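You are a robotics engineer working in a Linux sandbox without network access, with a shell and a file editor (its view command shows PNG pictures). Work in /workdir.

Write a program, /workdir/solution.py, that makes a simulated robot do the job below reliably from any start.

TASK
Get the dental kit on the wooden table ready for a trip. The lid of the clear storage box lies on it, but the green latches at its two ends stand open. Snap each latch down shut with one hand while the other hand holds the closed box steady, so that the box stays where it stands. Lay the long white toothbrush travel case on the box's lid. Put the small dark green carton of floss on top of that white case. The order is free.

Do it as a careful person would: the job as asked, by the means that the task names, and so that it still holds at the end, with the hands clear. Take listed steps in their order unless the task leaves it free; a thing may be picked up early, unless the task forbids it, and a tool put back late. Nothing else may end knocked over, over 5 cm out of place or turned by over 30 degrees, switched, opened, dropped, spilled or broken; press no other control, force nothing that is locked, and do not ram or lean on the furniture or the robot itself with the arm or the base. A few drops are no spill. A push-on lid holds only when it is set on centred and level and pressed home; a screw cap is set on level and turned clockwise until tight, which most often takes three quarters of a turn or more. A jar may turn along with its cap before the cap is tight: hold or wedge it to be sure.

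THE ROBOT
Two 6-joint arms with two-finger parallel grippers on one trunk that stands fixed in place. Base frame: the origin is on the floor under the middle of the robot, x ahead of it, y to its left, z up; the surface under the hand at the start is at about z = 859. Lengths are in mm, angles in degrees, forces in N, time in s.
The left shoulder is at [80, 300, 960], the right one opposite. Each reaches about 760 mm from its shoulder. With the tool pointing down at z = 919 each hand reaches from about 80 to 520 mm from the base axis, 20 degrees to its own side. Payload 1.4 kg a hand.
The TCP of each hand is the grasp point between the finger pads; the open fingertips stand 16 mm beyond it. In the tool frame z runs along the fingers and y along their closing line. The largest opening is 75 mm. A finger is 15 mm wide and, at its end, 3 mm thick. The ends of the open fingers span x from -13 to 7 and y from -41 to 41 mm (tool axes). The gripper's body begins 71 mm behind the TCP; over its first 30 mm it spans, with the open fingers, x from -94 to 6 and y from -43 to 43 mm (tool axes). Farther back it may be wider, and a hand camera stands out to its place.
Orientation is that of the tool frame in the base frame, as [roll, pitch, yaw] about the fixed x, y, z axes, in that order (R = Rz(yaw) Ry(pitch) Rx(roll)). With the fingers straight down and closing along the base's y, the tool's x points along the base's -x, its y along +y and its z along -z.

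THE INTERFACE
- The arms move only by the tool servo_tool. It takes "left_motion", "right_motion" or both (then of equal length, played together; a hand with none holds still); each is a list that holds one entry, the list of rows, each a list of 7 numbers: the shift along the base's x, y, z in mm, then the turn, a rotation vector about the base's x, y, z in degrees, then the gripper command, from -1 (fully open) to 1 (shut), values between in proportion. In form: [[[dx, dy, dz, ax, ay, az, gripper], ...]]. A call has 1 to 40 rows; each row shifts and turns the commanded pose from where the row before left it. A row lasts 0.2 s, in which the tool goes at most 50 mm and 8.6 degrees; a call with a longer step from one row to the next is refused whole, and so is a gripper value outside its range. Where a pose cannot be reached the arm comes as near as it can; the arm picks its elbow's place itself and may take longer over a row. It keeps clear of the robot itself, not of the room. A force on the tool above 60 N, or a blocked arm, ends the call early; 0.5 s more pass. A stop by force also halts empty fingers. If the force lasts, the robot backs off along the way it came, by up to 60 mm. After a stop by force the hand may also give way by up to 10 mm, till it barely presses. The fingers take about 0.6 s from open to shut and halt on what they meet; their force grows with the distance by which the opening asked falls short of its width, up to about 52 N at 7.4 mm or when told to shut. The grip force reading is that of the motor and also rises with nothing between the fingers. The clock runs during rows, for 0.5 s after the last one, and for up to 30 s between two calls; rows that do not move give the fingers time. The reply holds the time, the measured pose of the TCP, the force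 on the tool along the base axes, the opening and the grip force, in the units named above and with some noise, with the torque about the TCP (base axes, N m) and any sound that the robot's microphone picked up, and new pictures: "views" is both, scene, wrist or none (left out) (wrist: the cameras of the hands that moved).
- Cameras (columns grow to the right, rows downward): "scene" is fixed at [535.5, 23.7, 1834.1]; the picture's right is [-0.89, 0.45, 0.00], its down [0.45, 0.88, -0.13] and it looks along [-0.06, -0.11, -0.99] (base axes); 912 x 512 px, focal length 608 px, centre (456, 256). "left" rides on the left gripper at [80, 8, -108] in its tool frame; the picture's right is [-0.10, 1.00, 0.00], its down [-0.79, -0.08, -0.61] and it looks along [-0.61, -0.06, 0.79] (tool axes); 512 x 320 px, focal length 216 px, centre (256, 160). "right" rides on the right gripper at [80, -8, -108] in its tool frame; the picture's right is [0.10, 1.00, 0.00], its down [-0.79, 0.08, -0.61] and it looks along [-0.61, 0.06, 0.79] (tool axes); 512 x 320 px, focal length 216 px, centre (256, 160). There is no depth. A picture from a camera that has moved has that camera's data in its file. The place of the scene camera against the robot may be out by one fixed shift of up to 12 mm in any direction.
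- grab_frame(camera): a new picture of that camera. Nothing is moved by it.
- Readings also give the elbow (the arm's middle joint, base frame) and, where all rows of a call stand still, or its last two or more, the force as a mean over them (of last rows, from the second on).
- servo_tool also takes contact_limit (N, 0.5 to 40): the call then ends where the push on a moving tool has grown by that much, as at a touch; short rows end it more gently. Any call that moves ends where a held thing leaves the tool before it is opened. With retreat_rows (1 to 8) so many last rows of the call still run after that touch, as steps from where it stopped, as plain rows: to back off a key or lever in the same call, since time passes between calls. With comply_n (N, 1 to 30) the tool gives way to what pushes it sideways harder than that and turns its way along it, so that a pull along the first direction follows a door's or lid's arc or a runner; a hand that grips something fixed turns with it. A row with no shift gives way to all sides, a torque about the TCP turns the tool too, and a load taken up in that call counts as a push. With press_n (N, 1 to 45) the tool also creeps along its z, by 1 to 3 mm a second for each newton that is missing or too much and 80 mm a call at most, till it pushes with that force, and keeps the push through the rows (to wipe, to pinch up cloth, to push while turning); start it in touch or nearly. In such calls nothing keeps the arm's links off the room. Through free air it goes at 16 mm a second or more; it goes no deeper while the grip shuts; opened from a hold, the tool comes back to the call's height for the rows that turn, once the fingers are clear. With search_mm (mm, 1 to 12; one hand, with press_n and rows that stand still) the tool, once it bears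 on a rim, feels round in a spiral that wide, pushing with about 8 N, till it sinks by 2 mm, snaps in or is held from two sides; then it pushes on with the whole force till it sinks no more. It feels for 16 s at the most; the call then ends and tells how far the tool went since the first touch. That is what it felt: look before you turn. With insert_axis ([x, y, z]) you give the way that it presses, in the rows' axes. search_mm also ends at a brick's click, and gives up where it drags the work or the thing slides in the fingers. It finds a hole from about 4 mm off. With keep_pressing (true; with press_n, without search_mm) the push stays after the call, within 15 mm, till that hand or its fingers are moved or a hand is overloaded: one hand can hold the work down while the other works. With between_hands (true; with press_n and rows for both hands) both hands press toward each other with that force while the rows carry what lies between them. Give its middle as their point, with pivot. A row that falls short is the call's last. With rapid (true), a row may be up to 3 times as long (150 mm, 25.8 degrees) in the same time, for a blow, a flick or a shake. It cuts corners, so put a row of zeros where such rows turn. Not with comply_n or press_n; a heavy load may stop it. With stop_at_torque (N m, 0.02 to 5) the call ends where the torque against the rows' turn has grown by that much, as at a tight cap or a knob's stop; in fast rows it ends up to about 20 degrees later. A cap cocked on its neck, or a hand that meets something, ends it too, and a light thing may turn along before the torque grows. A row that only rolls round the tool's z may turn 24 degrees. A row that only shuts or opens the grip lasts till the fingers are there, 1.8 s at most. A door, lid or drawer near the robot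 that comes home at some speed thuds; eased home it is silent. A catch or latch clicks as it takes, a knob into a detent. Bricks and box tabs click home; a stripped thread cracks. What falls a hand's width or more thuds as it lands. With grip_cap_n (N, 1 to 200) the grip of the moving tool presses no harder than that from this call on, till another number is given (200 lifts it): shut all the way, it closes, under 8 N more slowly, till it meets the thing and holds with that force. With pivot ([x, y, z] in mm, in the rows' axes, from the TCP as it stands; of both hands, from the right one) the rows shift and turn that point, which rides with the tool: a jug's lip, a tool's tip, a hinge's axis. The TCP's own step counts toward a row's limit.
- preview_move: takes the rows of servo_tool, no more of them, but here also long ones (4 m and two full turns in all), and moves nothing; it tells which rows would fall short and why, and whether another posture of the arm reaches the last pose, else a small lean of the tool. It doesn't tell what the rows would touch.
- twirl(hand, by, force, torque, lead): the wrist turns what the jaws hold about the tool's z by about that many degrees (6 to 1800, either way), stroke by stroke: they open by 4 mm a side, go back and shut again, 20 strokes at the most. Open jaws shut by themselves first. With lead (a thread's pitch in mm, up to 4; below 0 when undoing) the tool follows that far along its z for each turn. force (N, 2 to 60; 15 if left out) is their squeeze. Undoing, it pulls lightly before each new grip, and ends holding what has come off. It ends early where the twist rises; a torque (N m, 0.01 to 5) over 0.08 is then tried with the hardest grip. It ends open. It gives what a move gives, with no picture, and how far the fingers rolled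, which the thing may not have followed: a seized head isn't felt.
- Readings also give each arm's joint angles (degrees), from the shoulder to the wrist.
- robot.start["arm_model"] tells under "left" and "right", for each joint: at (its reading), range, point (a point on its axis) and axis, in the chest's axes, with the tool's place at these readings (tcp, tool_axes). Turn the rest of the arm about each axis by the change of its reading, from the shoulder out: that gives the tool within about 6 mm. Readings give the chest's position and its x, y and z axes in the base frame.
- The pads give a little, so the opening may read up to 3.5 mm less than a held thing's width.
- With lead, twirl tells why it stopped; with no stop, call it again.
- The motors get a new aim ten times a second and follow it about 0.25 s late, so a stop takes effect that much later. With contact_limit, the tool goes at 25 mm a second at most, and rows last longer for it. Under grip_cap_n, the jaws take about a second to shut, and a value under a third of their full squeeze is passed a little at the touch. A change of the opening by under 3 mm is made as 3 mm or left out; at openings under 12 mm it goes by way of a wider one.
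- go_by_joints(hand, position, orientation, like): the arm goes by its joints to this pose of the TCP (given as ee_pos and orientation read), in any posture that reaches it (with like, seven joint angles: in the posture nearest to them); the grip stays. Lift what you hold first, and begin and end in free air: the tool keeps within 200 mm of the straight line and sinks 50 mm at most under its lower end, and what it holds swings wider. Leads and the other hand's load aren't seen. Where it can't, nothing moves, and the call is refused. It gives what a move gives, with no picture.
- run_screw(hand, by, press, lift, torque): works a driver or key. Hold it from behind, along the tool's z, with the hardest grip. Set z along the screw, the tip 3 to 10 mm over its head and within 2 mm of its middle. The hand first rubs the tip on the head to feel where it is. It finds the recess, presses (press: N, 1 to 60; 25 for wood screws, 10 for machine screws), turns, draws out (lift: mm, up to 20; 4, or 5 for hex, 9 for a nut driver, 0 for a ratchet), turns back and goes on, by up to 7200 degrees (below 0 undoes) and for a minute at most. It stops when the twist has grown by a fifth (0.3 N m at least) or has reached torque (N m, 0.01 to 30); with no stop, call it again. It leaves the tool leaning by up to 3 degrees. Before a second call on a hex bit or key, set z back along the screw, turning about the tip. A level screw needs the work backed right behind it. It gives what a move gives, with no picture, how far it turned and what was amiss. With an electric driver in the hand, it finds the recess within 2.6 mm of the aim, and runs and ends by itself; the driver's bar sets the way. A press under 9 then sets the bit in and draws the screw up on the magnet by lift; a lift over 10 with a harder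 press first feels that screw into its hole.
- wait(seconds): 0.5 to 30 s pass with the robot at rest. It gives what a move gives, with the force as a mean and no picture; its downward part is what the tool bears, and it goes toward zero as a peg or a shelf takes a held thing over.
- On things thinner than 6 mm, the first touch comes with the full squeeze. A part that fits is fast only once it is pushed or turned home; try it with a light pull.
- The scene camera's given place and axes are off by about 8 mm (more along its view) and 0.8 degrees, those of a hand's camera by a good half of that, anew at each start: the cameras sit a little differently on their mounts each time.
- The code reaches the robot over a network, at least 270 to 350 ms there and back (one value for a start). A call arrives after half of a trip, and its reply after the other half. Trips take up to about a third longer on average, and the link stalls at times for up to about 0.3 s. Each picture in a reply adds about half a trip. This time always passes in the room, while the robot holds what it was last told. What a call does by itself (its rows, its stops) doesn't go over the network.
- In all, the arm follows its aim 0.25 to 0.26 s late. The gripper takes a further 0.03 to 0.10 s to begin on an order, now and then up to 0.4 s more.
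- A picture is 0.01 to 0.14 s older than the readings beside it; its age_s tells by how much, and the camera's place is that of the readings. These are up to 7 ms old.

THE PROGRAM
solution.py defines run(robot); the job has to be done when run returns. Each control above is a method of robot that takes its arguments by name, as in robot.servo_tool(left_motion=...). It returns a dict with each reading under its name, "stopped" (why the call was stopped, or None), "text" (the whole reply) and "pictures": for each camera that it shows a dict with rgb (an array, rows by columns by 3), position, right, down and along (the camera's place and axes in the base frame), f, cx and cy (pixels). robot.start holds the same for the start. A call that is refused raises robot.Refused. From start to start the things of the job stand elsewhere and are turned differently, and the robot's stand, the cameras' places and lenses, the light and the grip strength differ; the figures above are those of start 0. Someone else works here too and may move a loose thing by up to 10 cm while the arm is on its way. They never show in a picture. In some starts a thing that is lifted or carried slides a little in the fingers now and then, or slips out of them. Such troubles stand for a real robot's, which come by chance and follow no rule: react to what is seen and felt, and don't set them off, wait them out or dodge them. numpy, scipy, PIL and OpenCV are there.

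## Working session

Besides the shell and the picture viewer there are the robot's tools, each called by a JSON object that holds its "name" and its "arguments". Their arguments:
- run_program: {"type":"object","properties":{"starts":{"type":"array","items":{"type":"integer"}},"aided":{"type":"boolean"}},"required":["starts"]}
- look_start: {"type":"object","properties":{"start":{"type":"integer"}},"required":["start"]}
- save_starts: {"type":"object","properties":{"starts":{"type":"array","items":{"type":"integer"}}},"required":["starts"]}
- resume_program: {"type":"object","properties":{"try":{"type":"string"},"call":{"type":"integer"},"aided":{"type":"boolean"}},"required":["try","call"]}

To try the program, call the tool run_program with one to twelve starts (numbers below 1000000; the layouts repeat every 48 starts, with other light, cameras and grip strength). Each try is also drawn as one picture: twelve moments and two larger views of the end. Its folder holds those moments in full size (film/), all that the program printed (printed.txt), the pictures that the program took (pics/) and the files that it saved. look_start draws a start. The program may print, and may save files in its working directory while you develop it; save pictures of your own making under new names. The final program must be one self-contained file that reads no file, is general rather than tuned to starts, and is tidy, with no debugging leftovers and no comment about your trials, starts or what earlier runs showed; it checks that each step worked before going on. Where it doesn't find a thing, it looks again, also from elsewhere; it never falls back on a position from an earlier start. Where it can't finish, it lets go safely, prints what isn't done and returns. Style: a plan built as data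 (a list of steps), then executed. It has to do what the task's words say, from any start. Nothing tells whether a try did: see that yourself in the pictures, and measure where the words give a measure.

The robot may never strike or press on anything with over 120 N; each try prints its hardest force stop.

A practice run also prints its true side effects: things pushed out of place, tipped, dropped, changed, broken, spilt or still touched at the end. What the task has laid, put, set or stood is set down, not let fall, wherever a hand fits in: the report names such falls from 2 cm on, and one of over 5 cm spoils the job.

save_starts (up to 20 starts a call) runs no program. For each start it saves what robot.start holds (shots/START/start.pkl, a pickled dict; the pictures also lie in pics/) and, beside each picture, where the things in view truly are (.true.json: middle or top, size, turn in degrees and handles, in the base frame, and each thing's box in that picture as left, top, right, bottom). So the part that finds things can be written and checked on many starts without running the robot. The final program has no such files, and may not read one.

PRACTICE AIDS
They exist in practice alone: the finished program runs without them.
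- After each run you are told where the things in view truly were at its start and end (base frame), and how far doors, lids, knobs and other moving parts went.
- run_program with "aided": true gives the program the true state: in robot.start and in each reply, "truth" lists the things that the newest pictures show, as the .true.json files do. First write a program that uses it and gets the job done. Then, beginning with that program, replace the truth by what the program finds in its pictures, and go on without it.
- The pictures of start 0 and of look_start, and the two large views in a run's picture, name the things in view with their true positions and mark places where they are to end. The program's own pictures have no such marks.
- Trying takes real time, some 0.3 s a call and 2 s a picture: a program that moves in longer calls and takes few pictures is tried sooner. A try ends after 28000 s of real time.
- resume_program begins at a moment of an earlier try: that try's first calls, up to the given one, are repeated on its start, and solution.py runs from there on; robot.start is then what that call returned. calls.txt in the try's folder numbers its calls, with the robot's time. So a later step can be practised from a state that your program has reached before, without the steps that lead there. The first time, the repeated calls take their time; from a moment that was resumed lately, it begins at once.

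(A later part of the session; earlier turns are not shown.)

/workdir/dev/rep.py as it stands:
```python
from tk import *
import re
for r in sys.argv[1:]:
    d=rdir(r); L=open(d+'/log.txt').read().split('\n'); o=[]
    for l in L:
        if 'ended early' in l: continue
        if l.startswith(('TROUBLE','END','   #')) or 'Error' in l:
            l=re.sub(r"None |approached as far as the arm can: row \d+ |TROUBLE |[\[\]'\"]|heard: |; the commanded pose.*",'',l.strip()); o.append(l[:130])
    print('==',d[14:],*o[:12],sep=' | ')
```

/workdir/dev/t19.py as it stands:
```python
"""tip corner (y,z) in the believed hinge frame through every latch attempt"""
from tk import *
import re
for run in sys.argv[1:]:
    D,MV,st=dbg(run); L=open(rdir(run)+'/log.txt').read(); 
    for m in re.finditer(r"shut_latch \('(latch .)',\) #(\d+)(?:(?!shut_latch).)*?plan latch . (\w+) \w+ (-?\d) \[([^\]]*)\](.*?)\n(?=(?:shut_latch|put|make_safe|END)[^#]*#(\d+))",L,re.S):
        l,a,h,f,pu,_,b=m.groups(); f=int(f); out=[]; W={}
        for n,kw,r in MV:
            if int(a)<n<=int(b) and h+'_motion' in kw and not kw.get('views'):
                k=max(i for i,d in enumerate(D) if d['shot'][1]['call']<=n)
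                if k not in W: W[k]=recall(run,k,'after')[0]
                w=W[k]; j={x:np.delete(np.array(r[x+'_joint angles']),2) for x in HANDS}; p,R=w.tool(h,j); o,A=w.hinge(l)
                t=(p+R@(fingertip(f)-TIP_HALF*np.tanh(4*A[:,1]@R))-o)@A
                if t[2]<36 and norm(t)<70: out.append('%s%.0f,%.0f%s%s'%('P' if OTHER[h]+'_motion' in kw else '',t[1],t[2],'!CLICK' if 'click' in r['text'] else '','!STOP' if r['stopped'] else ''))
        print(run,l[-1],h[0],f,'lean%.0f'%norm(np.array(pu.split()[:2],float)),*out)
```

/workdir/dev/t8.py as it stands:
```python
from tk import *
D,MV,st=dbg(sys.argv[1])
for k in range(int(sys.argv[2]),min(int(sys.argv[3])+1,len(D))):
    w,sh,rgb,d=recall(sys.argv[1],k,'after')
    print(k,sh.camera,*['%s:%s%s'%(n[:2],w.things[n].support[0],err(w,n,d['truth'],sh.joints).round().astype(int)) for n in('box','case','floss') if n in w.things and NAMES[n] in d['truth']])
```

{"name": "run_program", "arguments": {"starts": [52,53,55,58,60,62,64,65,66,67,71,72], "aided": true}}

```text
start 52: the program ran to its end; ended at 250 s after 101 calls; force stops 0; side effects: none; picture: runs/021_start52/film.png
truly, at the start (base frame, mm): clear storage box middle [552.0, 52.0, 901.0], turned 163.0 degrees; clear box front latch middle [599.0, 186.0, 948.0], turned to 90.0 degrees (shut 0.0, open 90.0); clear box back latch middle [515.0, -84.0, 948.0], turned to 90.0 degrees (shut 0.0, open 90.0); toothbrush travel case middle [491.0, -228.0, 882.0], turned 13.0 degrees; clear box lid middle [552.0, 52.0, 942.0], turned 163.0 degrees; mint floss pack middle [405.0, 143.0, 875.0], turned -23.0 degrees; throat lozenges pack middle [556.0, 235.0, 887.0], turned 176.0 degrees; whitening strips box middle [559.0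, 123.0, 885.0], turned 163.0 degrees; guest towel middle [598.0, -509.0, 867.0], its own corners [[353.0, -333.0, 867.0], [326.0, -623.0, 869.0], [825.0, -674.0, 867.0], [853.0, -384.0, 868.0]], 100% lying open; floss picks box middle [540.0, 14.0, 885.0], turned 163.0 degrees; toothbrush middle [577.0, 32.0, 909.0], turned 163.0 degrees; battery tester button middle [751.0, -232.0, 886.0], slid to -0.0 (shut 0.0, open 2.0); cotton scarf middle [674.0, 538.0, 867.0], its own corners [[439.0, 810.0, 867.0], [410.0, 314.0, 868.0], [907.0, 271.0, 867.0], [937.0, 766.0, 867.0]], 100% lying open; battery tester middle [769.0, -221.0, 877.0], turned -102.0 degrees; rechargeable battery middle [755.0, -67.0, 877.0], turned -90.0 degrees; rechargeable battery middle [766.0, 87.0, 877.0], turned -98.0 degrees
truly, at the end (base frame, mm): clear storage box middle [553.0, 52.0, 901.0], turned 163.0 degrees; clear box front latch middle [597.0, 178.0, 929.0], turned to -0.0 degrees (shut 0.0, open 90.0); clear box back latch middle [519.0, -76.0, 929.0], turned to -0.0 degrees (shut 0.0, open 90.0); toothbrush travel case middle [543.0, 48.0, 964.0], turned -30.0 degrees; clear box lid middle [553.0, 52.0, 942.0], turned 163.0 degrees; mint floss pack middle [540.0, 48.0, 990.0], turned 14.0 degrees; throat lozenges pack middle [556.0, 235.0, 887.0], turned 176.0 degrees; guest towel middle [598.0, -509.0, 867.0], its own corners [[353.0, -333.0, 867.0], [326.0, -623.0, 869.0], [825.0, -674.0, 867.0], [853.0, -384.0, 868.0]], 100% lying open; whitening strips box middle [559.0, 124.0, 885.0], turned 163.0 degrees
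truly, parts that move: clear box front latch turns from 0 (shut) to 90 (open) degrees: 90 at the start, -0 to 90 on the way, -0 at the end; clear box back latch turns from 0 (shut) to 90 (open) degrees: 90 at the start, -0 to 90 on the way, -0 at the end; battery tester button slides from 0 (shut) to 2 (open) mm: -0 at the start, -0 to -0 on the way, -0 at the end

start 53: the program ran to its end; ended at 251 s after 98 calls; force stops 0; side effects: none; picture: runs/021_start53/film.png
truly, at the start (base frame, mm): clear storage box middle [494.0, -52.0, 902.0], turned -168.0 degrees; clear box front latch middle [469.0, 88.0, 949.0], turned to 90.0 degrees (shut 0.0, open 90.0); clear box back latch middle [529.0, -189.0, 949.0], turned to 90.0 degrees (shut 0.0, open 90.0); toothbrush travel case middle [451.0, -313.0, 883.0], turned 97.0 degrees; clear box lid middle [494.0, -52.0, 943.0], turned -168.0 degrees; mint floss pack middle [424.0, 200.0, 876.0], turned 107.0 degrees; throat lozenges pack middle [493.0, 174.0, 888.0], turned -178.0 degrees; floss picks box middle [502.0, -91.0, 886.0], turned -168.0 degrees; toothbrush middle [526.0, -57.0, 910.0], turned -168.0 degrees; whitening strips box middle [465.0, 14.0, 886.0], turned -168.0 degrees; cotton scarf middle [580.0, 488.0, 868.0], its own corners [[317.0, 732.0, 868.0], [342.0, 236.0, 869.0], [842.0, 249.0, 868.0], [816.0, 745.0, 868.0]], 100% lying open; guest towel middle [621.0, -560.0, 868.0], its own corners [[358.0, -413.0, 868.0], [364.0, -704.0, 870.0], [866.0, -699.0, 868.0], [861.0, -408.0, 869.0]], 100% lying open; battery tester button middle [743.0, -268.0, 887.0], slid to -0.0 (shut 0.0, open 2.0)
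truly, at the end (base frame, mm): clear storage box middle [493.0, -52.0, 902.0], turned -168.0 degrees; clear box front latch middle [470.0, 80.0, 930.0], turned to -0.0 degrees (shut 0.0, open 90.0); clear box back latch middle [526.0, -181.0, 930.0], turned to -0.0 degrees (shut 0.0, open 90.0); toothbrush travel case middle [487.0, -48.0, 965.0], turned -178.0 degrees; clear box lid middle [493.0, -52.0, 943.0], turned -168.0 degrees; mint floss pack middle [482.0, -48.0, 991.0], turned 83.0 degrees; throat lozenges pack middle [493.0, 174.0, 888.0], turned -178.0 degrees; cotton scarf middle [580.0, 488.0, 868.0], its own corners [[317.0, 732.0, 868.0], [342.0, 236.0, 869.0], [842.0, 249.0, 868.0], [816.0, 745.0, 868.0]], 100% lying open; floss picks box middle [502.0, -91.0, 886.0], turned -168.0 degrees; guest towel middle [621.0, -560.0, 868.0], its own corners [[358.0, -413.0, 868.0], [364.0, -704.0, 870.0], [866.0, -699.0, 868.0], [861.0, -408.0, 869.0]], 100% lying open; whitening strips box middle [464.0, 14.0, 886.0], turned -168.0 degrees; toothbrush middle [525.0, -57.0, 910.0], turned -168.0 degrees
truly, parts that move: clear box front latch turns from 0 (shut) to 90 (open) degrees: 90 at the start, -0 to 90 on the way, -0 at the end; clear box back latch turns from 0 (shut) to 90 (open) degrees: 90 at the start, -0 to 90 on the way, -0 at the end; battery tester button slides from 0 (shut) to 2 (open) mm: -0 at the start, -0 to -0 on the way, -0 at the end

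start 55: the program ran to its end; ended at 358 s after 140 calls; force stops 0; side effects: none; picture: runs/021_start55/film.png
truly, at the start (base frame, mm): clear storage box middle [516.0, 17.0, 900.0], turned 172.0 degrees; clear box front latch middle [542.0, 156.0, 947.0], turned to 90.0 degrees (shut 0.0, open 90.0); clear box back latch middle [501.0, -124.0, 947.0], turned to 90.0 degrees (shut 0.0, open 90.0); toothbrush travel case middle [448.0, -256.0, 882.0], turned 45.0 degrees; clear box lid middle [516.0, 17.0, 941.0], turned 172.0 degrees; mint floss pack middle [405.0, 172.0, 875.0], turned -128.0 degrees; whitening strips box middle [511.0, 88.0, 884.0], turned 172.0 degrees; throat lozenges pack middle [638.0, 176.0, 887.0], turned 174.0 degrees; cotton scarf middle [632.0, 489.0, 866.0], its own corners [[405.0, 767.0, 866.0], [361.0, 273.0, 868.0], [858.0, 216.0, 866.0], [901.0, 710.0, 866.0]], 100% lying open; guest towel middle [527.0, -555.0, 866.0], its own corners [[287.0, -373.0, 866.0], [252.0, -662.0, 869.0], [750.0, -727.0, 866.0], [785.0, -437.0, 867.0]], 100% lying open; toothbrush middle [544.0, 1.0, 908.0], turned 172.0 degrees; floss picks box middle [510.0, -23.0, 884.0], turned 172.0 degrees; rechargeable battery middle [712.0, 36.0, 876.0], turned -100.0 degrees; rechargeable battery middle [709.0, 5.0, 876.0], turned -96.0 degrees; rechargeable battery middle [696.0, -118.0, 876.0], turned -92.0 degrees; rechargeable battery middle [706.0, -26.0, 876.0], turned -92.0 degrees
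truly, at the end (base frame, mm): clear storage box middle [515.0, 16.0, 900.0], turned 172.0 degrees; clear box front latch middle [539.0, 147.0, 929.0], turned to -0.0 degrees (shut 0.0, open 90.0); clear box back latch middle [501.0, -116.0, 929.0], turned to -0.0 degrees (shut 0.0, open 90.0); toothbrush travel case middle [515.0, 13.0, 963.0], turned 162.0 degrees; clear box lid middle [515.0, 16.0, 941.0], turned 172.0 degrees; mint floss pack middle [511.0, 17.0, 990.0], turned -113.0 degrees; guest towel middle [527.0, -555.0, 866.0], its own corners [[287.0, -373.0, 866.0], [252.0, -662.0, 869.0], [750.0, -727.0, 866.0], [785.0, -437.0, 867.0]], 100% lying open; cotton scarf middle [632.0, 489.0, 866.0], its own corners [[405.0, 767.0, 866.0], [361.0, 273.0, 868.0], [858.0, 216.0, 866.0], [901.0, 710.0, 866.0]], 100% lying open; whitening strips box middle [510.0, 88.0, 884.0], turned 172.0 degrees
truly, parts that move: clear box front latch turns from 0 (shut) to 90 (open) degrees: 90 at the start, 0 to 90 on the way, -0 at the end; clear box back latch turns from 0 (shut) to 90 (open) degrees: 90 at the start, -0 to 90 on the way, -0 at the end; battery tester button slides from 0 (shut) to 2 (open) mm: -0 at the start, -0 to -0 on the way, -0 at the end

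start 58: the program ran to its end; ended at 259 s after 100 calls; force stops 0; side effects: none; picture: runs/021_start58/film.png
truly, at the start (base frame, mm): clear storage box middle [476.0, 69.0, 889.0], turned 162.0 degrees; clear box front latch middle [525.0, 202.0, 936.0], turned to 90.0 degrees (shut 0.0, open 90.0); clear box back latch middle [437.0, -67.0, 936.0], turned to 90.0 degrees (shut 0.0, open 90.0); toothbrush travel case middle [460.0, -139.0, 870.0], turned -92.0 degrees; clear box lid middle [476.0, 69.0, 930.0], turned 162.0 degrees; mint floss pack middle [446.0, 293.0, 864.0], turned 120.0 degrees; throat lozenges pack middle [552.0, 274.0, 876.0], turned -174.0 degrees; whitening strips box middle [484.0, 140.0, 873.0], turned 162.0 degrees; toothbrush middle [501.0, 48.0, 897.0], turned 162.0 degrees; floss picks box middle [464.0, 31.0, 873.0], turned 162.0 degrees; guest towel middle [668.0, -414.0, 855.0], its own corners [[396.0, -284.0, 855.0], [420.0, -574.0, 858.0], [921.0, -538.0, 855.0], [897.0, -247.0, 856.0]], 100% lying open; rechargeable battery middle [730.0, 202.0, 865.0], turned -88.0 degrees; rechargeable battery middle [733.0, 171.0, 865.0], turned -84.0 degrees; cotton scarf middle [561.0, 630.0, 855.0], its own corners [[282.0, 856.0, 855.0], [339.0, 363.0, 857.0], [837.0, 407.0, 855.0], [780.0, 900.0, 855.0]], 100% lying open; rechargeable battery middle [736.0, 140.0, 865.0], turned -80.0 degrees; battery dish middle [738.0, 124.0, 863.0], turned -84.0 degrees
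truly, at the end (base frame, mm): clear storage box middle [476.0, 69.0, 889.0], turned 162.0 degrees; clear box front latch middle [521.0, 194.0, 918.0], turned to -0.0 degrees (shut 0.0, open 90.0); clear box back latch middle [440.0, -59.0, 918.0], turned to -0.0 degrees (shut 0.0, open 90.0); toothbrush travel case middle [484.0, 61.0, 952.0], turned -22.0 degrees; clear box lid middle [476.0, 69.0, 930.0], turned 162.0 degrees; mint floss pack middle [484.0, 64.0, 978.0], turned -148.0 degrees; throat lozenges pack middle [552.0, 274.0, 876.0], turned -174.0 degrees; whitening strips box middle [483.0, 140.0, 873.0], turned 162.0 degrees; cotton scarf middle [561.0, 630.0, 855.0], its own corners [[282.0, 856.0, 855.0], [339.0, 363.0, 857.0], [837.0, 407.0, 855.0], [780.0, 900.0, 855.0]], 100% lying open; guest towel middle [668.0, -414.0, 855.0], its own corners [[396.0, -284.0, 855.0], [420.0, -574.0, 858.0], [921.0, -538.0, 855.0], [897.0, -247.0, 856.0]], 100% lying open; floss picks box middle [464.0, 31.0, 873.0], turned 162.0 degrees; toothbrush middle [501.0, 49.0, 897.0], turned 162.0 degrees
truly, parts that move: clear box front latch turns from 0 (shut) to 90 (open) degrees: 90 at the start, -0 to 90 on the way, -0 at the end; clear box back latch turns from 0 (shut) to 90 (open) degrees: 90 at the start, -0 to 90 on the way, -0 at the end; battery tester button slides from 0 (shut) to 2 (open) mm: -0 at the start, -0 to -0 on the way, -0 at the end

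start 60: the program ran to its end; ended at 246 s after 98 calls; force stops 0; side effects: none; picture: runs/021_start60/film.png
truly, at the start (base frame, mm): clear storage box middle [424.0, 75.0, 902.0], turned 179.0 degrees; clear box front latch middle [430.0, 216.0, 949.0], turned to 90.0 degrees (shut 0.0, open 90.0); clear box back latch middle [427.0, -67.0, 949.0], turned to 90.0 degrees (shut 0.0, open 90.0); toothbrush travel case middle [426.0, -181.0, 884.0], turned -152.0 degrees; clear box lid middle [424.0, 75.0, 943.0], turned 179.0 degrees; mint floss pack middle [390.0, 266.0, 877.0], turned -85.0 degrees; whitening strips box middle [410.0, 145.0, 886.0], turned 179.0 degrees; throat lozenges pack middle [496.0, 284.0, 887.0], turned 179.0 degrees; toothbrush middle [454.0, 62.0, 910.0], turned 179.0 degrees; floss picks box middle [423.0, 35.0, 886.0], turned 179.0 degrees; guest towel middle [602.0, -456.0, 868.0], its own corners [[346.0, -297.0, 868.0], [338.0, -588.0, 870.0], [840.0, -607.0, 868.0], [848.0, -315.0, 869.0]], 100% lying open; cotton scarf middle [610.0, 593.0, 868.0], its own corners [[358.0, 850.0, 868.0], [361.0, 353.0, 869.0], [860.0, 342.0, 868.0], [858.0, 838.0, 868.0]], 100% lying open
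truly, at the end (base frame, mm): clear storage box middle [423.0, 75.0, 902.0], turned 179.0 degrees; clear box front latch middle [430.0, 208.0, 930.0], turned to -0.0 degrees (shut 0.0, open 90.0); clear box back latch middle [427.0, -58.0, 930.0], turned to -0.0 degrees (shut 0.0, open 90.0); toothbrush travel case middle [422.0, 69.0, 965.0], turned 172.0 degrees; clear box lid middle [423.0, 75.0, 943.0], turned 179.0 degrees; mint floss pack middle [421.0, 69.0, 991.0], turned -92.0 degrees; throat lozenges pack middle [496.0, 284.0, 887.0], turned 179.0 degrees; whitening strips box middle [409.0, 145.0, 886.0], turned 179.0 degrees; guest towel middle [602.0, -456.0, 868.0], its own corners [[346.0, -297.0, 868.0], [338.0, -588.0, 870.0], [840.0, -607.0, 868.0], [848.0, -315.0, 869.0]], 100% lying open; toothbrush middle [453.0, 63.0, 910.0], turned 179.0 degrees; floss picks box middle [423.0, 35.0, 886.0], turned 179.0 degrees; cotton scarf middle [610.0, 593.0, 868.0], its own corners [[358.0, 850.0, 868.0], [361.0, 353.0, 869.0], [860.0, 342.0, 868.0], [858.0, 838.0, 868.0]], 100% lying open
truly, parts that move: clear box front latch turns from 0 (shut) to 90 (open) degrees: 90 at the start, -0 to 90 on the way, -0 at the end; clear box back latch turns from 0 (shut) to 90 (open) degrees: 90 at the start, -0 to 90 on the way, -0 at the end; battery tester button slides from 0 (shut) to 2 (open) mm: -0 at the start, -0 to -0 on the way, -0 at the end

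start 62: the program ran to its end; ended at 275 s after 103 calls; force stops 0; side effects: none; picture: runs/021_start62/film.png
truly, at the start (base frame, mm): clear storage box middle [572.0, 31.0, 903.0], turned 145.0 degrees; clear box front latch middle [657.0, 144.0, 950.0], turned to 90.0 degrees (shut 0.0, open 90.0); clear box back latch middle [495.0, -89.0, 950.0], turned to 90.0 degrees (shut 0.0, open 90.0); toothbrush travel case middle [477.0, -171.0, 885.0], turned -90.0 degrees; clear box lid middle [572.0, 31.0, 944.0], turned 145.0 degrees; mint floss pack middle [409.0, 204.0, 878.0], turned -178.0 degrees; throat lozenges pack middle [609.0, 276.0, 889.0], turned 174.0 degrees; guest towel middle [585.0, -421.0, 869.0], its own corners [[345.0, -239.0, 869.0], [310.0, -528.0, 871.0], [807.0, -593.0, 869.0], [843.0, -303.0, 870.0]], 100% lying open; whitening strips box middle [599.0, 97.0, 887.0], turned 145.0 degrees; floss picks box middle [549.0, -2.0, 887.0], turned 145.0 degrees; toothbrush middle [590.0, 4.0, 911.0], turned 145.0 degrees
truly, at the end (base frame, mm): clear storage box middle [569.0, 31.0, 903.0], turned 147.0 degrees; clear box front latch middle [645.0, 140.0, 931.0], turned to -0.0 degrees (shut 0.0, open 90.0); clear box back latch middle [502.0, -84.0, 931.0], turned to -0.0 degrees (shut 0.0, open 90.0); toothbrush travel case middle [562.0, 28.0, 966.0], turned -40.0 degrees; clear box lid middle [569.0, 31.0, 944.0], turned 147.0 degrees; mint floss pack middle [565.0, 28.0, 993.0], turned -130.0 degrees; guest towel middle [585.0, -421.0, 869.0], its own corners [[345.0, -239.0, 869.0], [310.0, -528.0, 871.0], [807.0, -593.0, 869.0], [843.0, -303.0, 870.0]], 100% lying open; throat lozenges pack middle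 [609.0, 276.0, 889.0], turned 174.0 degrees
truly, parts that move: clear box front latch turns from 0 (shut) to 90 (open) degrees: 90 at the start, 0 to 90 on the way, -0 at the end; clear box back latch turns from 0 (shut) to 90 (open) degrees: 90 at the start, -0 to 90 on the way, -0 at the end; battery tester button slides from 0 (shut) to 2 (open) mm: -0 at the start, -0 to -0 on the way, -0 at the end

start 64: the program ran to its end; ended at 242 s after 98 calls; force stops 0; side effects: none; picture: runs/021_start64/film.png
truly, at the start (base frame, mm): clear storage box middle [561.0, 7.0, 891.0], turned 156.0 degrees; clear box front latch middle [622.0, 135.0, 938.0], turned to 90.0 degrees (shut 0.0, open 90.0); clear box back latch middle [508.0, -124.0, 938.0], turned to 90.0 degrees (shut 0.0, open 90.0); toothbrush travel case middle [457.0, -206.0, 873.0], turned 98.0 degrees; clear box lid middle [561.0, 7.0, 932.0], turned 156.0 degrees; mint floss pack middle [571.0, 303.0, 866.0], turned -117.0 degrees; throat lozenges pack middle [598.0, 215.0, 878.0], turned 178.0 degrees; guest towel middle [623.0, -453.0, 857.0], its own corners [[371.0, -288.0, 857.0], [356.0, -579.0, 860.0], [857.0, -609.0, 857.0], [873.0, -317.0, 858.0]], 100% lying open; whitening strips box middle [575.0, 77.0, 875.0], turned 156.0 degrees; floss picks box middle [544.0, -29.0, 875.0], turned 156.0 degrees; toothbrush middle [583.0, -16.0, 899.0], turned 156.0 degrees; battery tester button middle [765.0, -170.0, 876.0], slid to -0.0 (shut 0.0, open 2.0); cotton scarf middle [655.0, 596.0, 857.0], its own corners [[409.0, 858.0, 857.0], [400.0, 361.0, 859.0], [899.0, 339.0, 857.0], [908.0, 835.0, 857.0]], 100% lying open; rechargeable battery middle [766.0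, 150.0, 867.0], turned -96.0 degrees; battery tester middle [782.0, -158.0, 867.0], turned -100.0 degrees; rechargeable battery middle [765.0, 119.0, 867.0], turned -92.0 degrees
truly, at the end (base frame, mm): clear storage box middle [560.0, 7.0, 891.0], turned 156.0 degrees; clear box front latch middle [618.0, 127.0, 920.0], turned to -0.0 degrees (shut 0.0, open 90.0); clear box back latch middle [511.0, -117.0, 920.0], turned to -0.0 degrees (shut 0.0, open 90.0); toothbrush travel case middle [559.0, 7.0, 954.0], turned 149.0 degrees; clear box lid middle [560.0, 7.0, 932.0], turned 156.0 degrees; mint floss pack middle [556.0, 5.0, 980.0], turned -120.0 degrees; guest towel middle [623.0, -453.0, 857.0], its own corners [[371.0, -288.0, 857.0], [356.0, -579.0, 860.0], [857.0, -609.0, 857.0], [873.0, -317.0, 858.0]], 100% lying open; throat lozenges pack middle [598.0, 215.0, 878.0], turned 178.0 degrees
truly, parts that move: clear box front latch turns from 0 (shut) to 90 (open) degrees: 90 at the start, -0 to 90 on the way, -0 at the end; clear box back latch turns from 0 (shut) to 90 (open) degrees: 90 at the start, -0 to 90 on the way, -0 at the end; battery tester button slides from 0 (shut) to 2 (open) mm: -0 at the start, -0 to -0 on the way, -0 at the end

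start 65: the program ran to its end; ended at 252 s after 103 calls; force stops 0; side effects: none; picture: runs/021_start65/film.png
truly, at the start (base frame, mm): clear storage box middle [477.0, 16.0, 897.0], turned 173.0 degrees; clear box front latch middle [498.0, 156.0, 944.0], turned to 90.0 degrees (shut 0.0, open 90.0); clear box back latch middle [465.0, -126.0, 944.0], turned to 90.0 degrees (shut 0.0, open 90.0); toothbrush travel case middle [393.0, -229.0, 878.0], turned -58.0 degrees; clear box lid middle [477.0, 16.0, 938.0], turned 173.0 degrees; mint floss pack middle [442.0, 282.0, 872.0], turned 2.0 degrees; throat lozenges pack middle [556.0, 237.0, 882.0], turned 174.0 degrees; guest towel middle [557.0, -505.0, 863.0], its own corners [[318.0, -323.0, 863.0], [282.0, -612.0, 866.0], [779.0, -678.0, 863.0], [815.0, -388.0, 864.0]], 100% lying open; whitening strips box middle [470.0, 87.0, 881.0], turned 173.0 degrees; battery tester button middle [719.0, -234.0, 882.0], slid to -0.0 (shut 0.0, open 2.0); battery tester middle [737.0, -223.0, 873.0], turned -104.0 degrees; floss picks box middle [472.0, -24.0, 881.0], turned 173.0 degrees; toothbrush middle [505.0, 0.0, 905.0], turned 173.0 degrees; rechargeable battery middle [727.0, -69.0, 873.0], turned -92.0 degrees; rechargeable battery middle [730.0, -38.0, 873.0], turned -96.0 degrees; cotton scarf middle [664.0, 538.0, 863.0], its own corners [[438.0, 817.0, 863.0], [393.0, 323.0, 865.0], [889.0, 264.0, 863.0], [934.0, 759.0, 863.0]], 100% lying open
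truly, at the end (base frame, mm): clear storage box middle [475.0, 15.0, 897.0], turned 173.0 degrees; clear box front latch middle [496.0, 147.0, 925.0], turned to -0.0 degrees (shut 0.0, open 90.0); clear box back latch middle [465.0, -118.0, 925.0], turned to -0.0 degrees (shut 0.0, open 90.0); toothbrush travel case middle [471.0, 10.0, 960.0], turned -10.0 degrees; clear box lid middle [475.0, 15.0, 938.0], turned 173.0 degrees; mint floss pack middle [474.0, 11.0, 986.0], turned -78.0 degrees; guest towel middle [557.0, -505.0, 863.0], its own corners [[318.0, -323.0, 863.0], [282.0, -612.0, 866.0], [779.0, -678.0, 863.0], [815.0, -388.0, 864.0]], 100% lying open; throat lozenges pack middle [556.0, 237.0, 882.0], turned 174.0 degrees; whitening strips box middle [469.0, 86.0, 881.0], turned 173.0 degrees; floss picks box middle [471.0, -25.0, 881.0], turned 173.0 degrees
truly, parts that move: clear box front latch turns from 0 (shut) to 90 (open) degrees: 90 at the start, -0 to 90 on the way, -0 at the end; clear box back latch turns from 0 (shut) to 90 (open) degrees: 90 at the start, -0 to 90 on the way, -0 at the end; battery tester button slides from 0 (shut) to 2 (open) mm: -0 at the start, -0 to -0 on the way, -0 at the end

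start 66: the program ran to its end; ended at 245 s after 97 calls; force stops 0; side effects: none; picture: runs/021_start66/film.png
truly, at the start (base frame, mm): clear storage box middle [475.0, -15.0, 888.0], turned -177.0 degrees; clear box front latch middle [473.0, 127.0, 935.0], turned to 90.0 degrees (shut 0.0, open 90.0); clear box back latch middle [488.0, -156.0, 935.0], turned to 90.0 degrees (shut 0.0, open 90.0); toothbrush travel case middle [551.0, -224.0, 870.0], turned 73.0 degrees; clear box lid middle [475.0, -15.0, 929.0], turned -177.0 degrees; mint floss pack middle [444.0, 225.0, 863.0], turned -57.0 degrees; throat lozenges pack middle [591.0, 174.0, 875.0], turned 175.0 degrees; whitening strips box middle [457.0, 55.0, 872.0], turned -177.0 degrees; floss picks box middle [477.0, -54.0, 872.0], turned -177.0 degrees; guest towel middle [579.0, -527.0, 854.0], its own corners [[336.0, -349.0, 854.0], [307.0, -639.0, 857.0], [805.0, -694.0, 854.0], [835.0, -404.0, 855.0]], 100% lying open; toothbrush middle [506.0, -25.0, 896.0], turned -177.0 degrees; battery tester button middle [735.0, -251.0, 873.0], slid to -0.0 (shut 0.0, open 2.0); cotton scarf middle [664.0, 519.0, 854.0], its own corners [[432.0, 793.0, 854.0], [398.0, 298.0, 856.0], [895.0, 250.0, 854.0], [929.0, 745.0, 854.0]], 100% lying open; battery tester middle [753.0, -241.0, 864.0], turned -103.0 degrees; rechargeable battery middle [740.0, -87.0, 864.0], turned -91.0 degrees; rechargeable battery middle [753.0, 68.0, 864.0], turned -99.0 degrees
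truly, at the end (base frame, mm): clear storage box middle [474.0, -15.0, 888.0], turned -177.0 degrees; clear box front latch middle [472.0, 118.0, 917.0], turned to -0.0 degrees (shut 0.0, open 90.0); clear box back latch middle [486.0, -148.0, 917.0], turned to -0.0 degrees (shut 0.0, open 90.0); toothbrush travel case middle [484.0, -5.0, 951.0], turned -179.0 degrees; clear box lid middle [474.0, -15.0, 929.0], turned -177.0 degrees; mint floss pack middle [484.0, -4.0, 977.0], turned -71.0 degrees; guest towel middle [579.0, -527.0, 854.0], its own corners [[336.0, -349.0, 854.0], [307.0, -639.0, 857.0], [805.0, -694.0, 854.0], [835.0, -404.0, 855.0]], 100% lying open; whitening strips box middle [455.0, 54.0, 872.0], turned -177.0 degrees; floss picks box middle [476.0, -55.0, 872.0], turned -177.0 degrees; throat lozenges pack middle [591.0, 174.0, 875.0], turned 175.0 degrees
truly, parts that move: clear box front latch turns from 0 (shut) to 90 (open) degrees: 90 at the start, -0 to 90 on the way, -0 at the end; clear box back latch turns from 0 (shut) to 90 (open) degrees: 90 at the start, -0 to 90 on the way, -0 at the end; battery tester button slides from 0 (shut) to 2 (open) mm: -0 at the start, -0 to -0 on the way, -0 at the end

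start 67: the program ran to its end; ended at 360 s after 144 calls; force stops 0; side effects: none; picture: runs/021_start67/film.png
truly, at the start (base frame, mm): clear storage box middle [574.0, 49.0, 896.0], turned -174.0 degrees; clear box front latch middle [564.0, 190.0, 943.0], turned to 90.0 degrees (shut 0.0, open 90.0); clear box back latch middle [594.0, -92.0, 943.0], turned to 90.0 degrees (shut 0.0, open 90.0); toothbrush travel case middle [640.0, -201.0, 877.0], turned -78.0 degrees; clear box lid middle [574.0, 49.0, 937.0], turned -174.0 degrees; mint floss pack middle [486.0, 248.0, 871.0], turned 122.0 degrees; whitening strips box middle [552.0, 117.0, 880.0], turned -174.0 degrees; throat lozenges pack middle [704.0, 252.0, 883.0], turned 178.0 degrees; guest towel middle [649.0, -486.0, 861.0], its own corners [[396.0, -322.0, 862.0], [382.0, -613.0, 864.0], [884.0, -640.0, 862.0], [897.0, -349.0, 862.0]], 100% lying open; toothbrush middle [605.0, 40.0, 903.0], turned -174.0 degrees; floss picks box middle [578.0, 9.0, 880.0], turned -174.0 degrees; cotton scarf middle [676.0, 563.0, 861.0], its own corners [[428.0, 824.0, 862.0], [422.0, 327.0, 863.0], [921.0, 307.0, 862.0], [927.0, 804.0, 862.0]], 100% lying open; battery tester button middle [789.0, -202.0, 881.0], slid to -0.0 (shut 0.0, open 2.0); battery tester middle [806.0, -190.0, 872.0], turned -100.0 degrees; rechargeable battery middle [789.0, 118.0, 872.0], turned -96.0 degrees; rechargeable battery middle [788.0, 87.0, 872.0], turned -92.0 degrees
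truly, at the end (base frame, mm): clear storage box middle [574.0, 49.0, 896.0], turned -174.0 degrees; clear box front latch middle [565.0, 181.0, 924.0], turned to -0.0 degrees (shut 0.0, open 90.0); clear box back latch middle [593.0, -83.0, 924.0], turned to -0.0 degrees (shut 0.0, open 90.0); toothbrush travel case middle [560.0, 46.0, 958.0], turned -24.0 degrees; clear box lid middle [574.0, 49.0, 937.0], turned -174.0 degrees; mint floss pack middle [558.0, 42.0, 985.0], turned 113.0 degrees; guest towel middle [649.0, -486.0, 861.0], its own corners [[396.0, -322.0, 862.0], [382.0, -613.0, 864.0], [884.0, -640.0, 862.0], [897.0, -349.0, 862.0]], 100% lying open; whitening strips box middle [552.0, 117.0, 880.0], turned -174.0 degrees
truly, parts that move: clear box front latch turns from 0 (shut) to 90 (open) degrees: 90 at the start, -0 to 90 on the way, -0 at the end; clear box back latch turns from 0 (shut) to 90 (open) degrees: 90 at the start, -0 to 90 on the way, -0 at the end; battery tester button slides from 0 (shut) to 2 (open) mm: -0 at the start, -0 to -0 on the way, -0 at the end

start 71: the program ran to its end; ended at 262 s after 102 calls; force stops 0; side effects: none; picture: runs/021_start71/film.png
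truly, at the start (base frame, mm): clear storage box middle [510.0, 90.0, 900.0], turned 172.0 degrees; clear box front latch middle [534.0, 230.0, 947.0], turned to 90.0 degrees (shut 0.0, open 90.0); clear box back latch middle [495.0, -51.0, 947.0], turned to 90.0 degrees (shut 0.0, open 90.0); toothbrush travel case middle [512.0, -199.0, 881.0], turned 73.0 degrees; clear box lid middle [510.0, 90.0, 941.0], turned 172.0 degrees; mint floss pack middle [555.0, 319.0, 874.0], turned -39.0 degrees; whitening strips box middle [505.0, 162.0, 884.0], turned 172.0 degrees; throat lozenges pack middle [628.0, 310.0, 887.0], turned -180.0 degrees; guest towel middle [589.0, -429.0, 866.0], its own corners [[331.0, -274.0, 866.0], [327.0, -565.0, 868.0], [829.0, -576.0, 866.0], [833.0, -284.0, 867.0]], 100% lying open; toothbrush middle [538.0, 75.0, 908.0], turned 172.0 degrees; floss picks box middle [504.0, 51.0, 884.0], turned 172.0 degrees; rechargeable battery middle [709.0, 179.0, 876.0], turned -94.0 degrees; rechargeable battery middle [709.0, 148.0, 876.0], turned -90.0 degrees; battery tester button middle [720.0, -141.0, 885.0], slid to -0.0 (shut 0.0, open 2.0); rechargeable battery middle [710.0, 117.0, 876.0], turned -86.0 degrees; battery dish middle [710.0, 101.0, 874.0], turned -90.0 degrees
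truly, at the end (base frame, mm): clear storage box middle [510.0, 90.0, 900.0], turned 172.0 degrees; clear box front latch middle [533.0, 221.0, 928.0], turned to -0.0 degrees (shut 0.0, open 90.0); clear box back latch middle [497.0, -43.0, 928.0], turned to -0.0 degrees (shut 0.0, open 90.0); toothbrush travel case middle [512.0, 87.0, 963.0], turned 161.0 degrees; clear box lid middle [510.0, 90.0, 941.0], turned 172.0 degrees; mint floss pack middle [511.0, 86.0, 989.0], turned -75.0 degrees; guest towel middle [589.0, -429.0, 866.0], its own corners [[331.0, -274.0, 866.0], [327.0, -565.0, 868.0], [829.0, -576.0, 866.0], [833.0, -284.0, 867.0]], 100% lying open; whitening strips box middle [505.0, 162.0, 884.0], turned 172.0 degrees; throat lozenges pack middle [628.0, 310.0, 887.0], turned -180.0 degrees; cotton scarf middle [581.0, 621.0, 865.0], its own corners [[325.0, 873.0, 866.0], [335.0, 376.0, 867.0], [834.0, 373.0, 866.0], [824.0, 869.0, 866.0]], 100% lying open
truly, parts that move: clear box front latch turns from 0 (shut) to 90 (open) degrees: 90 at the start, -0 to 90 on the way, -0 at the end; clear box back latch turns from 0 (shut) to 90 (open) degrees: 90 at the start, 0 to 90 on the way, -0 at the end; battery tester button slides from 0 (shut) to 2 (open) mm: -0 at the start, -0 to -0 on the way, -0 at the end

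start 72: the program ran to its end; ended at 246 s after 98 calls; force stops 0; side effects: none; picture: runs/021_start72/film.png
truly, at the start (base frame, mm): clear storage box middle [515.0, -81.0, 890.0], turned 178.0 degrees; clear box front latch middle [526.0, 60.0, 937.0], turned to 90.0 degrees (shut 0.0, open 90.0); clear box back latch middle [515.0, -223.0, 937.0], turned to 90.0 degrees (shut 0.0, open 90.0); toothbrush travel case middle [579.0, -279.0, 872.0], turned 106.0 degrees; clear box lid middle [515.0, -81.0, 931.0], turned 178.0 degrees; mint floss pack middle [473.0, 134.0, 865.0], turned -150.0 degrees; throat lozenges pack middle [538.0, 152.0, 875.0], turned -174.0 degrees; floss picks box middle [514.0, -121.0, 874.0], turned 178.0 degrees; toothbrush middle [545.0, -94.0, 898.0], turned 178.0 degrees; cotton scarf middle [612.0, 471.0, 856.0], its own corners [[334.0, 699.0, 856.0], [389.0, 206.0, 858.0], [887.0, 248.0, 856.0], [832.0, 741.0, 856.0]], 100% lying open; whitening strips box middle [503.0, -10.0, 874.0], turned 178.0 degrees; guest towel middle [715.0, -573.0, 856.0], its own corners [[444.0, -442.0, 856.0], [466.0, -732.0, 859.0], [967.0, -697.0, 856.0], [945.0, -406.0, 857.0]], 100% lying open; battery tester button middle [819.0, -274.0, 875.0], slid to -0.0 (shut 0.0, open 2.0); battery tester middle [835.0, -260.0, 866.0], turned -92.0 degrees; rechargeable battery middle [795.0, -111.0, 866.0], turned -80.0 degrees
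truly, at the end (base frame, mm): clear storage box middle [516.0, -81.0, 890.0], turned 178.0 degrees; clear box front latch middle [526.0, 52.0, 919.0], turned to -0.0 degrees (shut 0.0, open 90.0); clear box back latch middle [515.0, -214.0, 919.0], turned to -0.0 degrees (shut 0.0, open 90.0); toothbrush travel case middle [517.0, -76.0, 953.0], turned 175.0 degrees; clear box lid middle [516.0, -81.0, 931.0], turned 178.0 degrees; mint floss pack middle [513.0, -72.0, 979.0], turned 127.0 degrees; cotton scarf middle [612.0, 471.0, 856.0], its own corners [[334.0, 699.0, 856.0], [389.0, 206.0, 858.0], [887.0, 248.0, 856.0], [832.0, 741.0, 856.0]], 100% lying open; throat lozenges pack middle [538.0, 152.0, 875.0], turned -174.0 degrees; floss picks box middle [514.0, -121.0, 874.0], turned 178.0 degrees; toothbrush middle [545.0, -94.0, 898.0], turned 178.0 degrees
truly, parts that move: clear box front latch turns from 0 (shut) to 90 (open) degrees: 90 at the start, -0 to 90 on the way, -0 at the end; clear box back latch turns from 0 (shut) to 90 (open) degrees: 90 at the start, -0 to 90 on the way, -0 at the end; battery tester button slides from 0 (shut) to 2 (open) mm: -0 at the start, -0 to -0 on the way, -0 at the end
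```

```bash
cd /workdir/dev && S=$(for i in 52 53 55 58 60 62 64 65 66 67 71 72; do echo 021:$i; done); python3 rep.py $S; python3 t19.py $S | sed 's/^021://'; cat ../runs/021_start*/printed.txt
```

```text
== | 021_start52 | #30 click | #49 click | END #101 cpu 39
== | 021_start53 | #30 click | #48 click | END #98 cpu 37
== | 021_start55 | #31 click | #50 click | the floss does not lie well on the case #104 | the floss is not on the case #134 | END #140 cpu 51
== | 021_start58 | #30 click | #48 click | END #100 cpu 37
== | 021_start60 | #30 click | #49 click | END #98 cpu 36
== | 021_start62 | #31 click | #51 click | END #103 cpu 39
== | 021_start64 | #30 click | #48 click | END #98 cpu 38
== | 021_start65 | #31 click | #50 click | END #103 cpu 37
== | 021_start66 | #31 click | #49 click | END #97 cpu 38
== | 021_start67 | #30 click | #50 click | #68 stopped in row 4 (right hand): the held thing left the tool | #111 left hand out of reach, (row 2: the arm cant take that pose from this posture; short by 5.0 mm and 1.0 degrees) | END #144 cpu 52
== | 021_start71 | #31 click | #49 click | END #102 cpu 38
== | 021_start72 | #30 click | #48 click | END #98 cpu 38
52 A l 0 lean38 15,28 15,30 16,-1 13,-29 P7,-34!CLICK 20,-21
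52 B r 0 lean23 17,31 18,25 16,30 17,-7 12,-26 P7,-29!CLICK 20,-22
53 A l 0 lean24 17,29 16,29 18,-5 12,-26 P9,-26!CLICK 21,-22
53 B r 0 lean34 16,29 17,31 17,-4 12,-25 P7,-29!CLICK 21,-19
55 A l 0 lean35 16,30 16,28 18,-6 11,-24 P10,-26 P5,-32!CLICK 20,-21
55 B r 0 lean30 16,29 16,30 17,-6 12,-27 P9,-32 P7,-34!CLICK 20,-19
58 A l 0 lean31 16,29 16,30 18,-5 12,-26 P8,-27!CLICK 20,-20
58 B r 0 lean29 18,28 17,30 18,-4 11,-27 P8,-29!CLICK 22,-22
60 A l 0 lean32 15,30 16,31 18,-6 11,-26 P8,-27!CLICK 21,-20
60 B r 0 lean30 17,32 17,30 17,-7 13,-24 P10,-28 P8,-32!CLICK 22,-20
62 A l 0 lean57 15,26 14,24 17,30 17,1 11,-29 P4,-30!CLICK 21,-16 21,-19 22,35
62 B r 0 lean40 17,25 18,28 17,-5 10,-28 P7,-29 P5,-29!CLICK 22,-22
64 A l 0 lean39 17,27 17,26 17,-3 11,-27 P8,-27!CLICK 21,-23
64 B r 0 lean24 17,26 17,27 17,-5 11,-27 P8,-26!CLICK 22,-22
65 A l 0 lean33 15,28 16,27 16,-5 11,-25 P10,-27 P6,-28!CLICK 20,-20
65 B r 0 lean31 16,27 15,29 18,-7 11,-27 P9,-30 P6,-33!CLICK 22,-23
66 A l 0 lean32 14,29 16,29 17,-3 12,-26 P10,-29 P7,-30!CLICK 20,-21
66 B r 0 lean33 16,28 16,28 18,-6 12,-26 P5,-31!CLICK 20,-21
67 A l 0 lean33 16,26 17,28 17,-5 12,-27 P7,-31!CLICK 22,-21
67 B r 0 lean37 18,25 17,26 18,34 17,33 18,-2 10,-26 P6,-32!CLICK 21,-21 23,36
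71 A l 0 lean33 15,28 16,30 18,-3 13,-25 P10,-30 P8,-31!CLICK 22,-20
71 B r 0 lean27 16,35 16,30 18,-6 12,-27 P8,-30!CLICK 21,-22
72 A l 0 lean32 16,28 16,28 16,-5 10,-28 P7,-33!CLICK 22,-21
72 B r 0 lean33 16,29 18,29 17,-5 13,-23 P8,-29!CLICK 22,-20
```

```bash
cd /workdir/dev && sed -n "/^put ('floss/,\$p" ../runs/021_start55/log.txt | grep -v "^   go" | sed "s/\[{[^}]*}\]//; s/lo [0-9/]* //g; s/te[ !][0-9/]* //g" | cut -c1-140 | head -62; python3 t8.py 021:55 25 34
```

```text
put ('floss', 'case') #78 cpu 29
   plan ('left', 'floss', 'case', 0) 17 [-33.1  -0.2  -0.   -0.4   0.   -1.  176.2]
   plan ('left', 'floss', 'case', 1) 18 [-39.9   0.5   0.3  -0.3   0.    0.4  33.8]
   plan ('left', 'floss', 'case', 3) 20 [ 34.1   3.1  -0.4   1.3   0.   -0.  135.2]
   29 observe #81 left [['floss']] [1.9 1.1 1.9] bo 84/50/1 lo!45/62/1 lo!45/62/1 lo!45/62/1 lo!45/62/1 lo!45/62/1 ca 78/87/0 fl 100/67/2 fl
   30 observe #84 left [['floss']] [-0.2 -0.2 -0.1] bo 77/65/0 lo!53/56/0 lo!53/56/0 lo!53/56/0 lo!53/57/0 lo!53/56/0 ca!0/57/0 ca!0/57/0 ca
   31 observe #88 left [['floss']] [-0.5  0.2  0. ] fl 100/48/0 fl 100/48/0 
   width 42.4 #89
   width 42.4 #90
   32 observe #91 scene [['case']]  bo 100/64/0 ca 61/92/0 ca 61/92/0 
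   width 42.4 #92
   33 observe #93 left [['floss']] [-1.5 -3.  -0.4] ca!45/74/4 ca!47/74/4 ca!45/74/4 ca!45/74/4 ca!47/74/4 fl 100/66/0 fl 100/67/0 
   34 observe #97 left [['floss']] [ 0.3 -0.1 -0.5] ca!35/64/2 ca!35/64/2 ca!35/64/2 ca!37/64/2 ca!35/64/2 fl 100/64/0 fl 97/64/0 
   width 42.4 #97
   width 42.4 #98
release ('left', 'floss', 'case') #98 cpu 36
search ('floss', 'case') #100 cpu 36
   35 observe #102 scene   bo 100/67/0 bo 100/67/0 fl 73/83/0 fl 73/83/0 ca!57/85/0 ca!56/85/0 
   36 find #102 scene ['tester']  False
   37 find #102 scene ['case']  ca 58/85/0 False
   38 observe #104 left  [0.3 1.5 2. ] bo 84/46/0 fl 71/76/2 fl 75/76/2 fl 71/76/2 fl 75/76/2 fl 71/76/2 ca!35/86/0 ca!35/86/0 ca!35/86/0 ca
   39 find #104 left ['tester'] [0. 0. 0.] False
TROUBLE the floss does not lie well on the case #104
make_safe () #104 cpu 38
put ('floss', 'case') #107 cpu 38
search ('floss', 'case') #107 cpu 38
   40 observe #108 scene   bo 100/69/0 bo 100/67/0 fl 73/83/0 fl 73/83/0 ca!16/67/0 ca!57/83/1 
   41 find #108 scene ['tester']  False
   42 find #108 scene ['case']  ca 58/85/0 False
   43 observe #110 right  [-0.1  0.5  0.5] fi 89/91/0 bo 82/63/0 ca!0/77/0 ca!5/77/0 ca!0/77/0 ca!10/78/0 ca!15/78/4 ca!27/76/2 
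   44 find #110 right ['tester'] [0. 0. 0.] False
   45 find #110 right ['case'] [0. 0. 0.] False
   46 observe #113 left  [ 0.  -1.5 -1.1] bo 84/74/0 fl 94/82/0 ca 61/96/3 ca 70/96/3 ca 65/96/3 ca 65/96/3 ca!54/96/3 ca 67/98/0 
withdraw () #113 cpu 42
search ('box', 'case', 'floss') #113 cpu 42
   47 observe #115 scene   bo 100/68/0 bo 100/67/0 fl 73/84/0 fl 73/83/0 ca!24/79/2 ca!57/83/0 
   48 find #115 scene ['tester']  False
   49 find #115 scene ['case']  False
   50 observe #117 right  [ 1.1 -0.4  3.2] fi 99/87/0 bo 77/82/0 ca!24/59/0 ca!24/59/0 ca!24/59/0 ca!24/59/0 ca!24/59/0 ca!38/55/1 
   51 find #117 right ['case'] [0. 0. 0.] False
   52 observe #120 left  [0.2 1.  0.7] bo 80/47/0 ca!56/86/0 ca!56/86/0 ca!56/86/0 ca!56/86/0 ca!56/86/0 ca!54/87/0 
   53 find #120 left ['case'] [0. 0. 0.] False
   54 observe #123 right  [-1.5 -1.  -2.1] fi 93/89/0 bo 71/81/0 bo 71/81/0 bo 71/81/0 bo 64/81/1 bo 84/80/0 ca!26/56/1 ca!26/56/1 ca!26/56/
   55 find #123 right ['case'] [0. 0. 0.] False
   56 observe #126 left  [ 1.5 -1.2  0.1] 
   57 find #126 left ['case'] [0. 0. 0.] False
   58 observe #129 right  [1.2 0.8 1.7] fi 96/88/0 bo 62/76/1 bo 64/76/1 bo 62/77/1 bo 62/76/1 bo 62/76/1 ca!0/47/0 ca!0/47/0 ca!0/47/0 ca!0
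   59 find #129 right ['case'] [0. 0. 0.] False
   60 observe #132 left  [-0.8  0.9 -0.1] bo 74/47/0 fl 75/75/2 ca!44/89/0 ca!44/89/0 ca!44/89/0 ca!44/89/0 ca!44/89/0 ca 63/90/0 
   61 find #134 scene ['box']  bo 100/77/0 bo 100/75/15 True
TROUBLE the floss is not on the case #134
make_safe () #134 cpu 49
withdraw () #135 cpu 49
search ('box', 'case', 'floss') #135 cpu 49
   62 observe #136 scene   bo 100/68/0 bo 100/68/0 fl 73/84/0 fl 73/83/0 ca!10/65/0 ca!56/85/1 
   63 find #136 scene ['tester']  False
   64 find #136 scene ['case']  False
   65 observe #138 right  [ 0.5 -0.7 -1.7] fi 98/88/0 bo 73/59/0 fl 93/59/2 ca!30/86/3 ca!21/86/2 ca!15/86/1 ca!5/85/0 ca!10/86/3 ca 75/92/1
   66 find #140 scene ['box']  bo 99/77/0 bo 100/80/0 True
END #140 cpu 51
25 right bo:t[ 4 -6  7 -1] ca:r[ 0 -4 -1 -1] fl:t[ 3 -5  1 -1]
26 right bo:t[ 4 -6  7 -1] ca:r[-1 -6 -1  0] fl:t[ 3 -5  1 -1]
27 scene bo:t[ 5 -7  7 -1] ca:b[-4 -3  0  0] fl:t[ 3 -5  1 -1]
28 scene bo:t[ 5 -7  7 -1] ca:b[-4 -3  0  0] fl:t[ 3 -5  1 -1]
29 left bo:t[ 5 -7  7 -1] ca:b[-4 -3  1  0] fl:t[ 3 -5  1 -1]
30 left bo:t[ 5 -7  7 -1] ca:b[-4 -3  1  0] fl:t[ 3 -5  1 -1]
31 left bo:t[ 5 -7  7 -1] ca:b[-4 -3  1  0] fl:t[ 3 -5  1 -1]
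32 scene bo:t[ 5 -6  7 -1] ca:b[-4 -3  1  0] fl:l[ 3 -6  2 -1]
33 left bo:t[ 5 -7  8 -1] ca:b[-4 -3  1  0] fl:l[ 1 -8  2 -1]
34 left bo:t[ 5 -7  8 -1] ca:b[-4 -4  1  0] fl:l[ 3 -7  2  0]
```

```bash
cd /workdir/dev && grep -E "^   (2[5678]) " ../runs/021_start55/log.txt | sed "s/\[{[^}]*}\]//" | cut -c1-170; python3 show.py 3 1.05 after 021:55/27,35,29,38,43,52
```

```text
   25 observe #69 right [['case']] [-0.2 -1.5 -4.2] fl 100/40/3 ca 69/77/3 ca!47/70/1 ca!50/73/2 ca 69/77/3 ca 72/77/3 ca 83/78/1 
   26 observe #73 right [['case']] [1.1 0.5 1.1] fl 87/32/1 ca 82/73/0 ca 82/73/0 
   27 observe #78 scene   bo 100/68/0 bo 100/68/0 lo 90/89/0 lo 90/89/0 fl 88/78/0 fl 91/78/0 ca 61/92/1 ca 61/92/1 
   28 find #78 scene ['tester']  False
```

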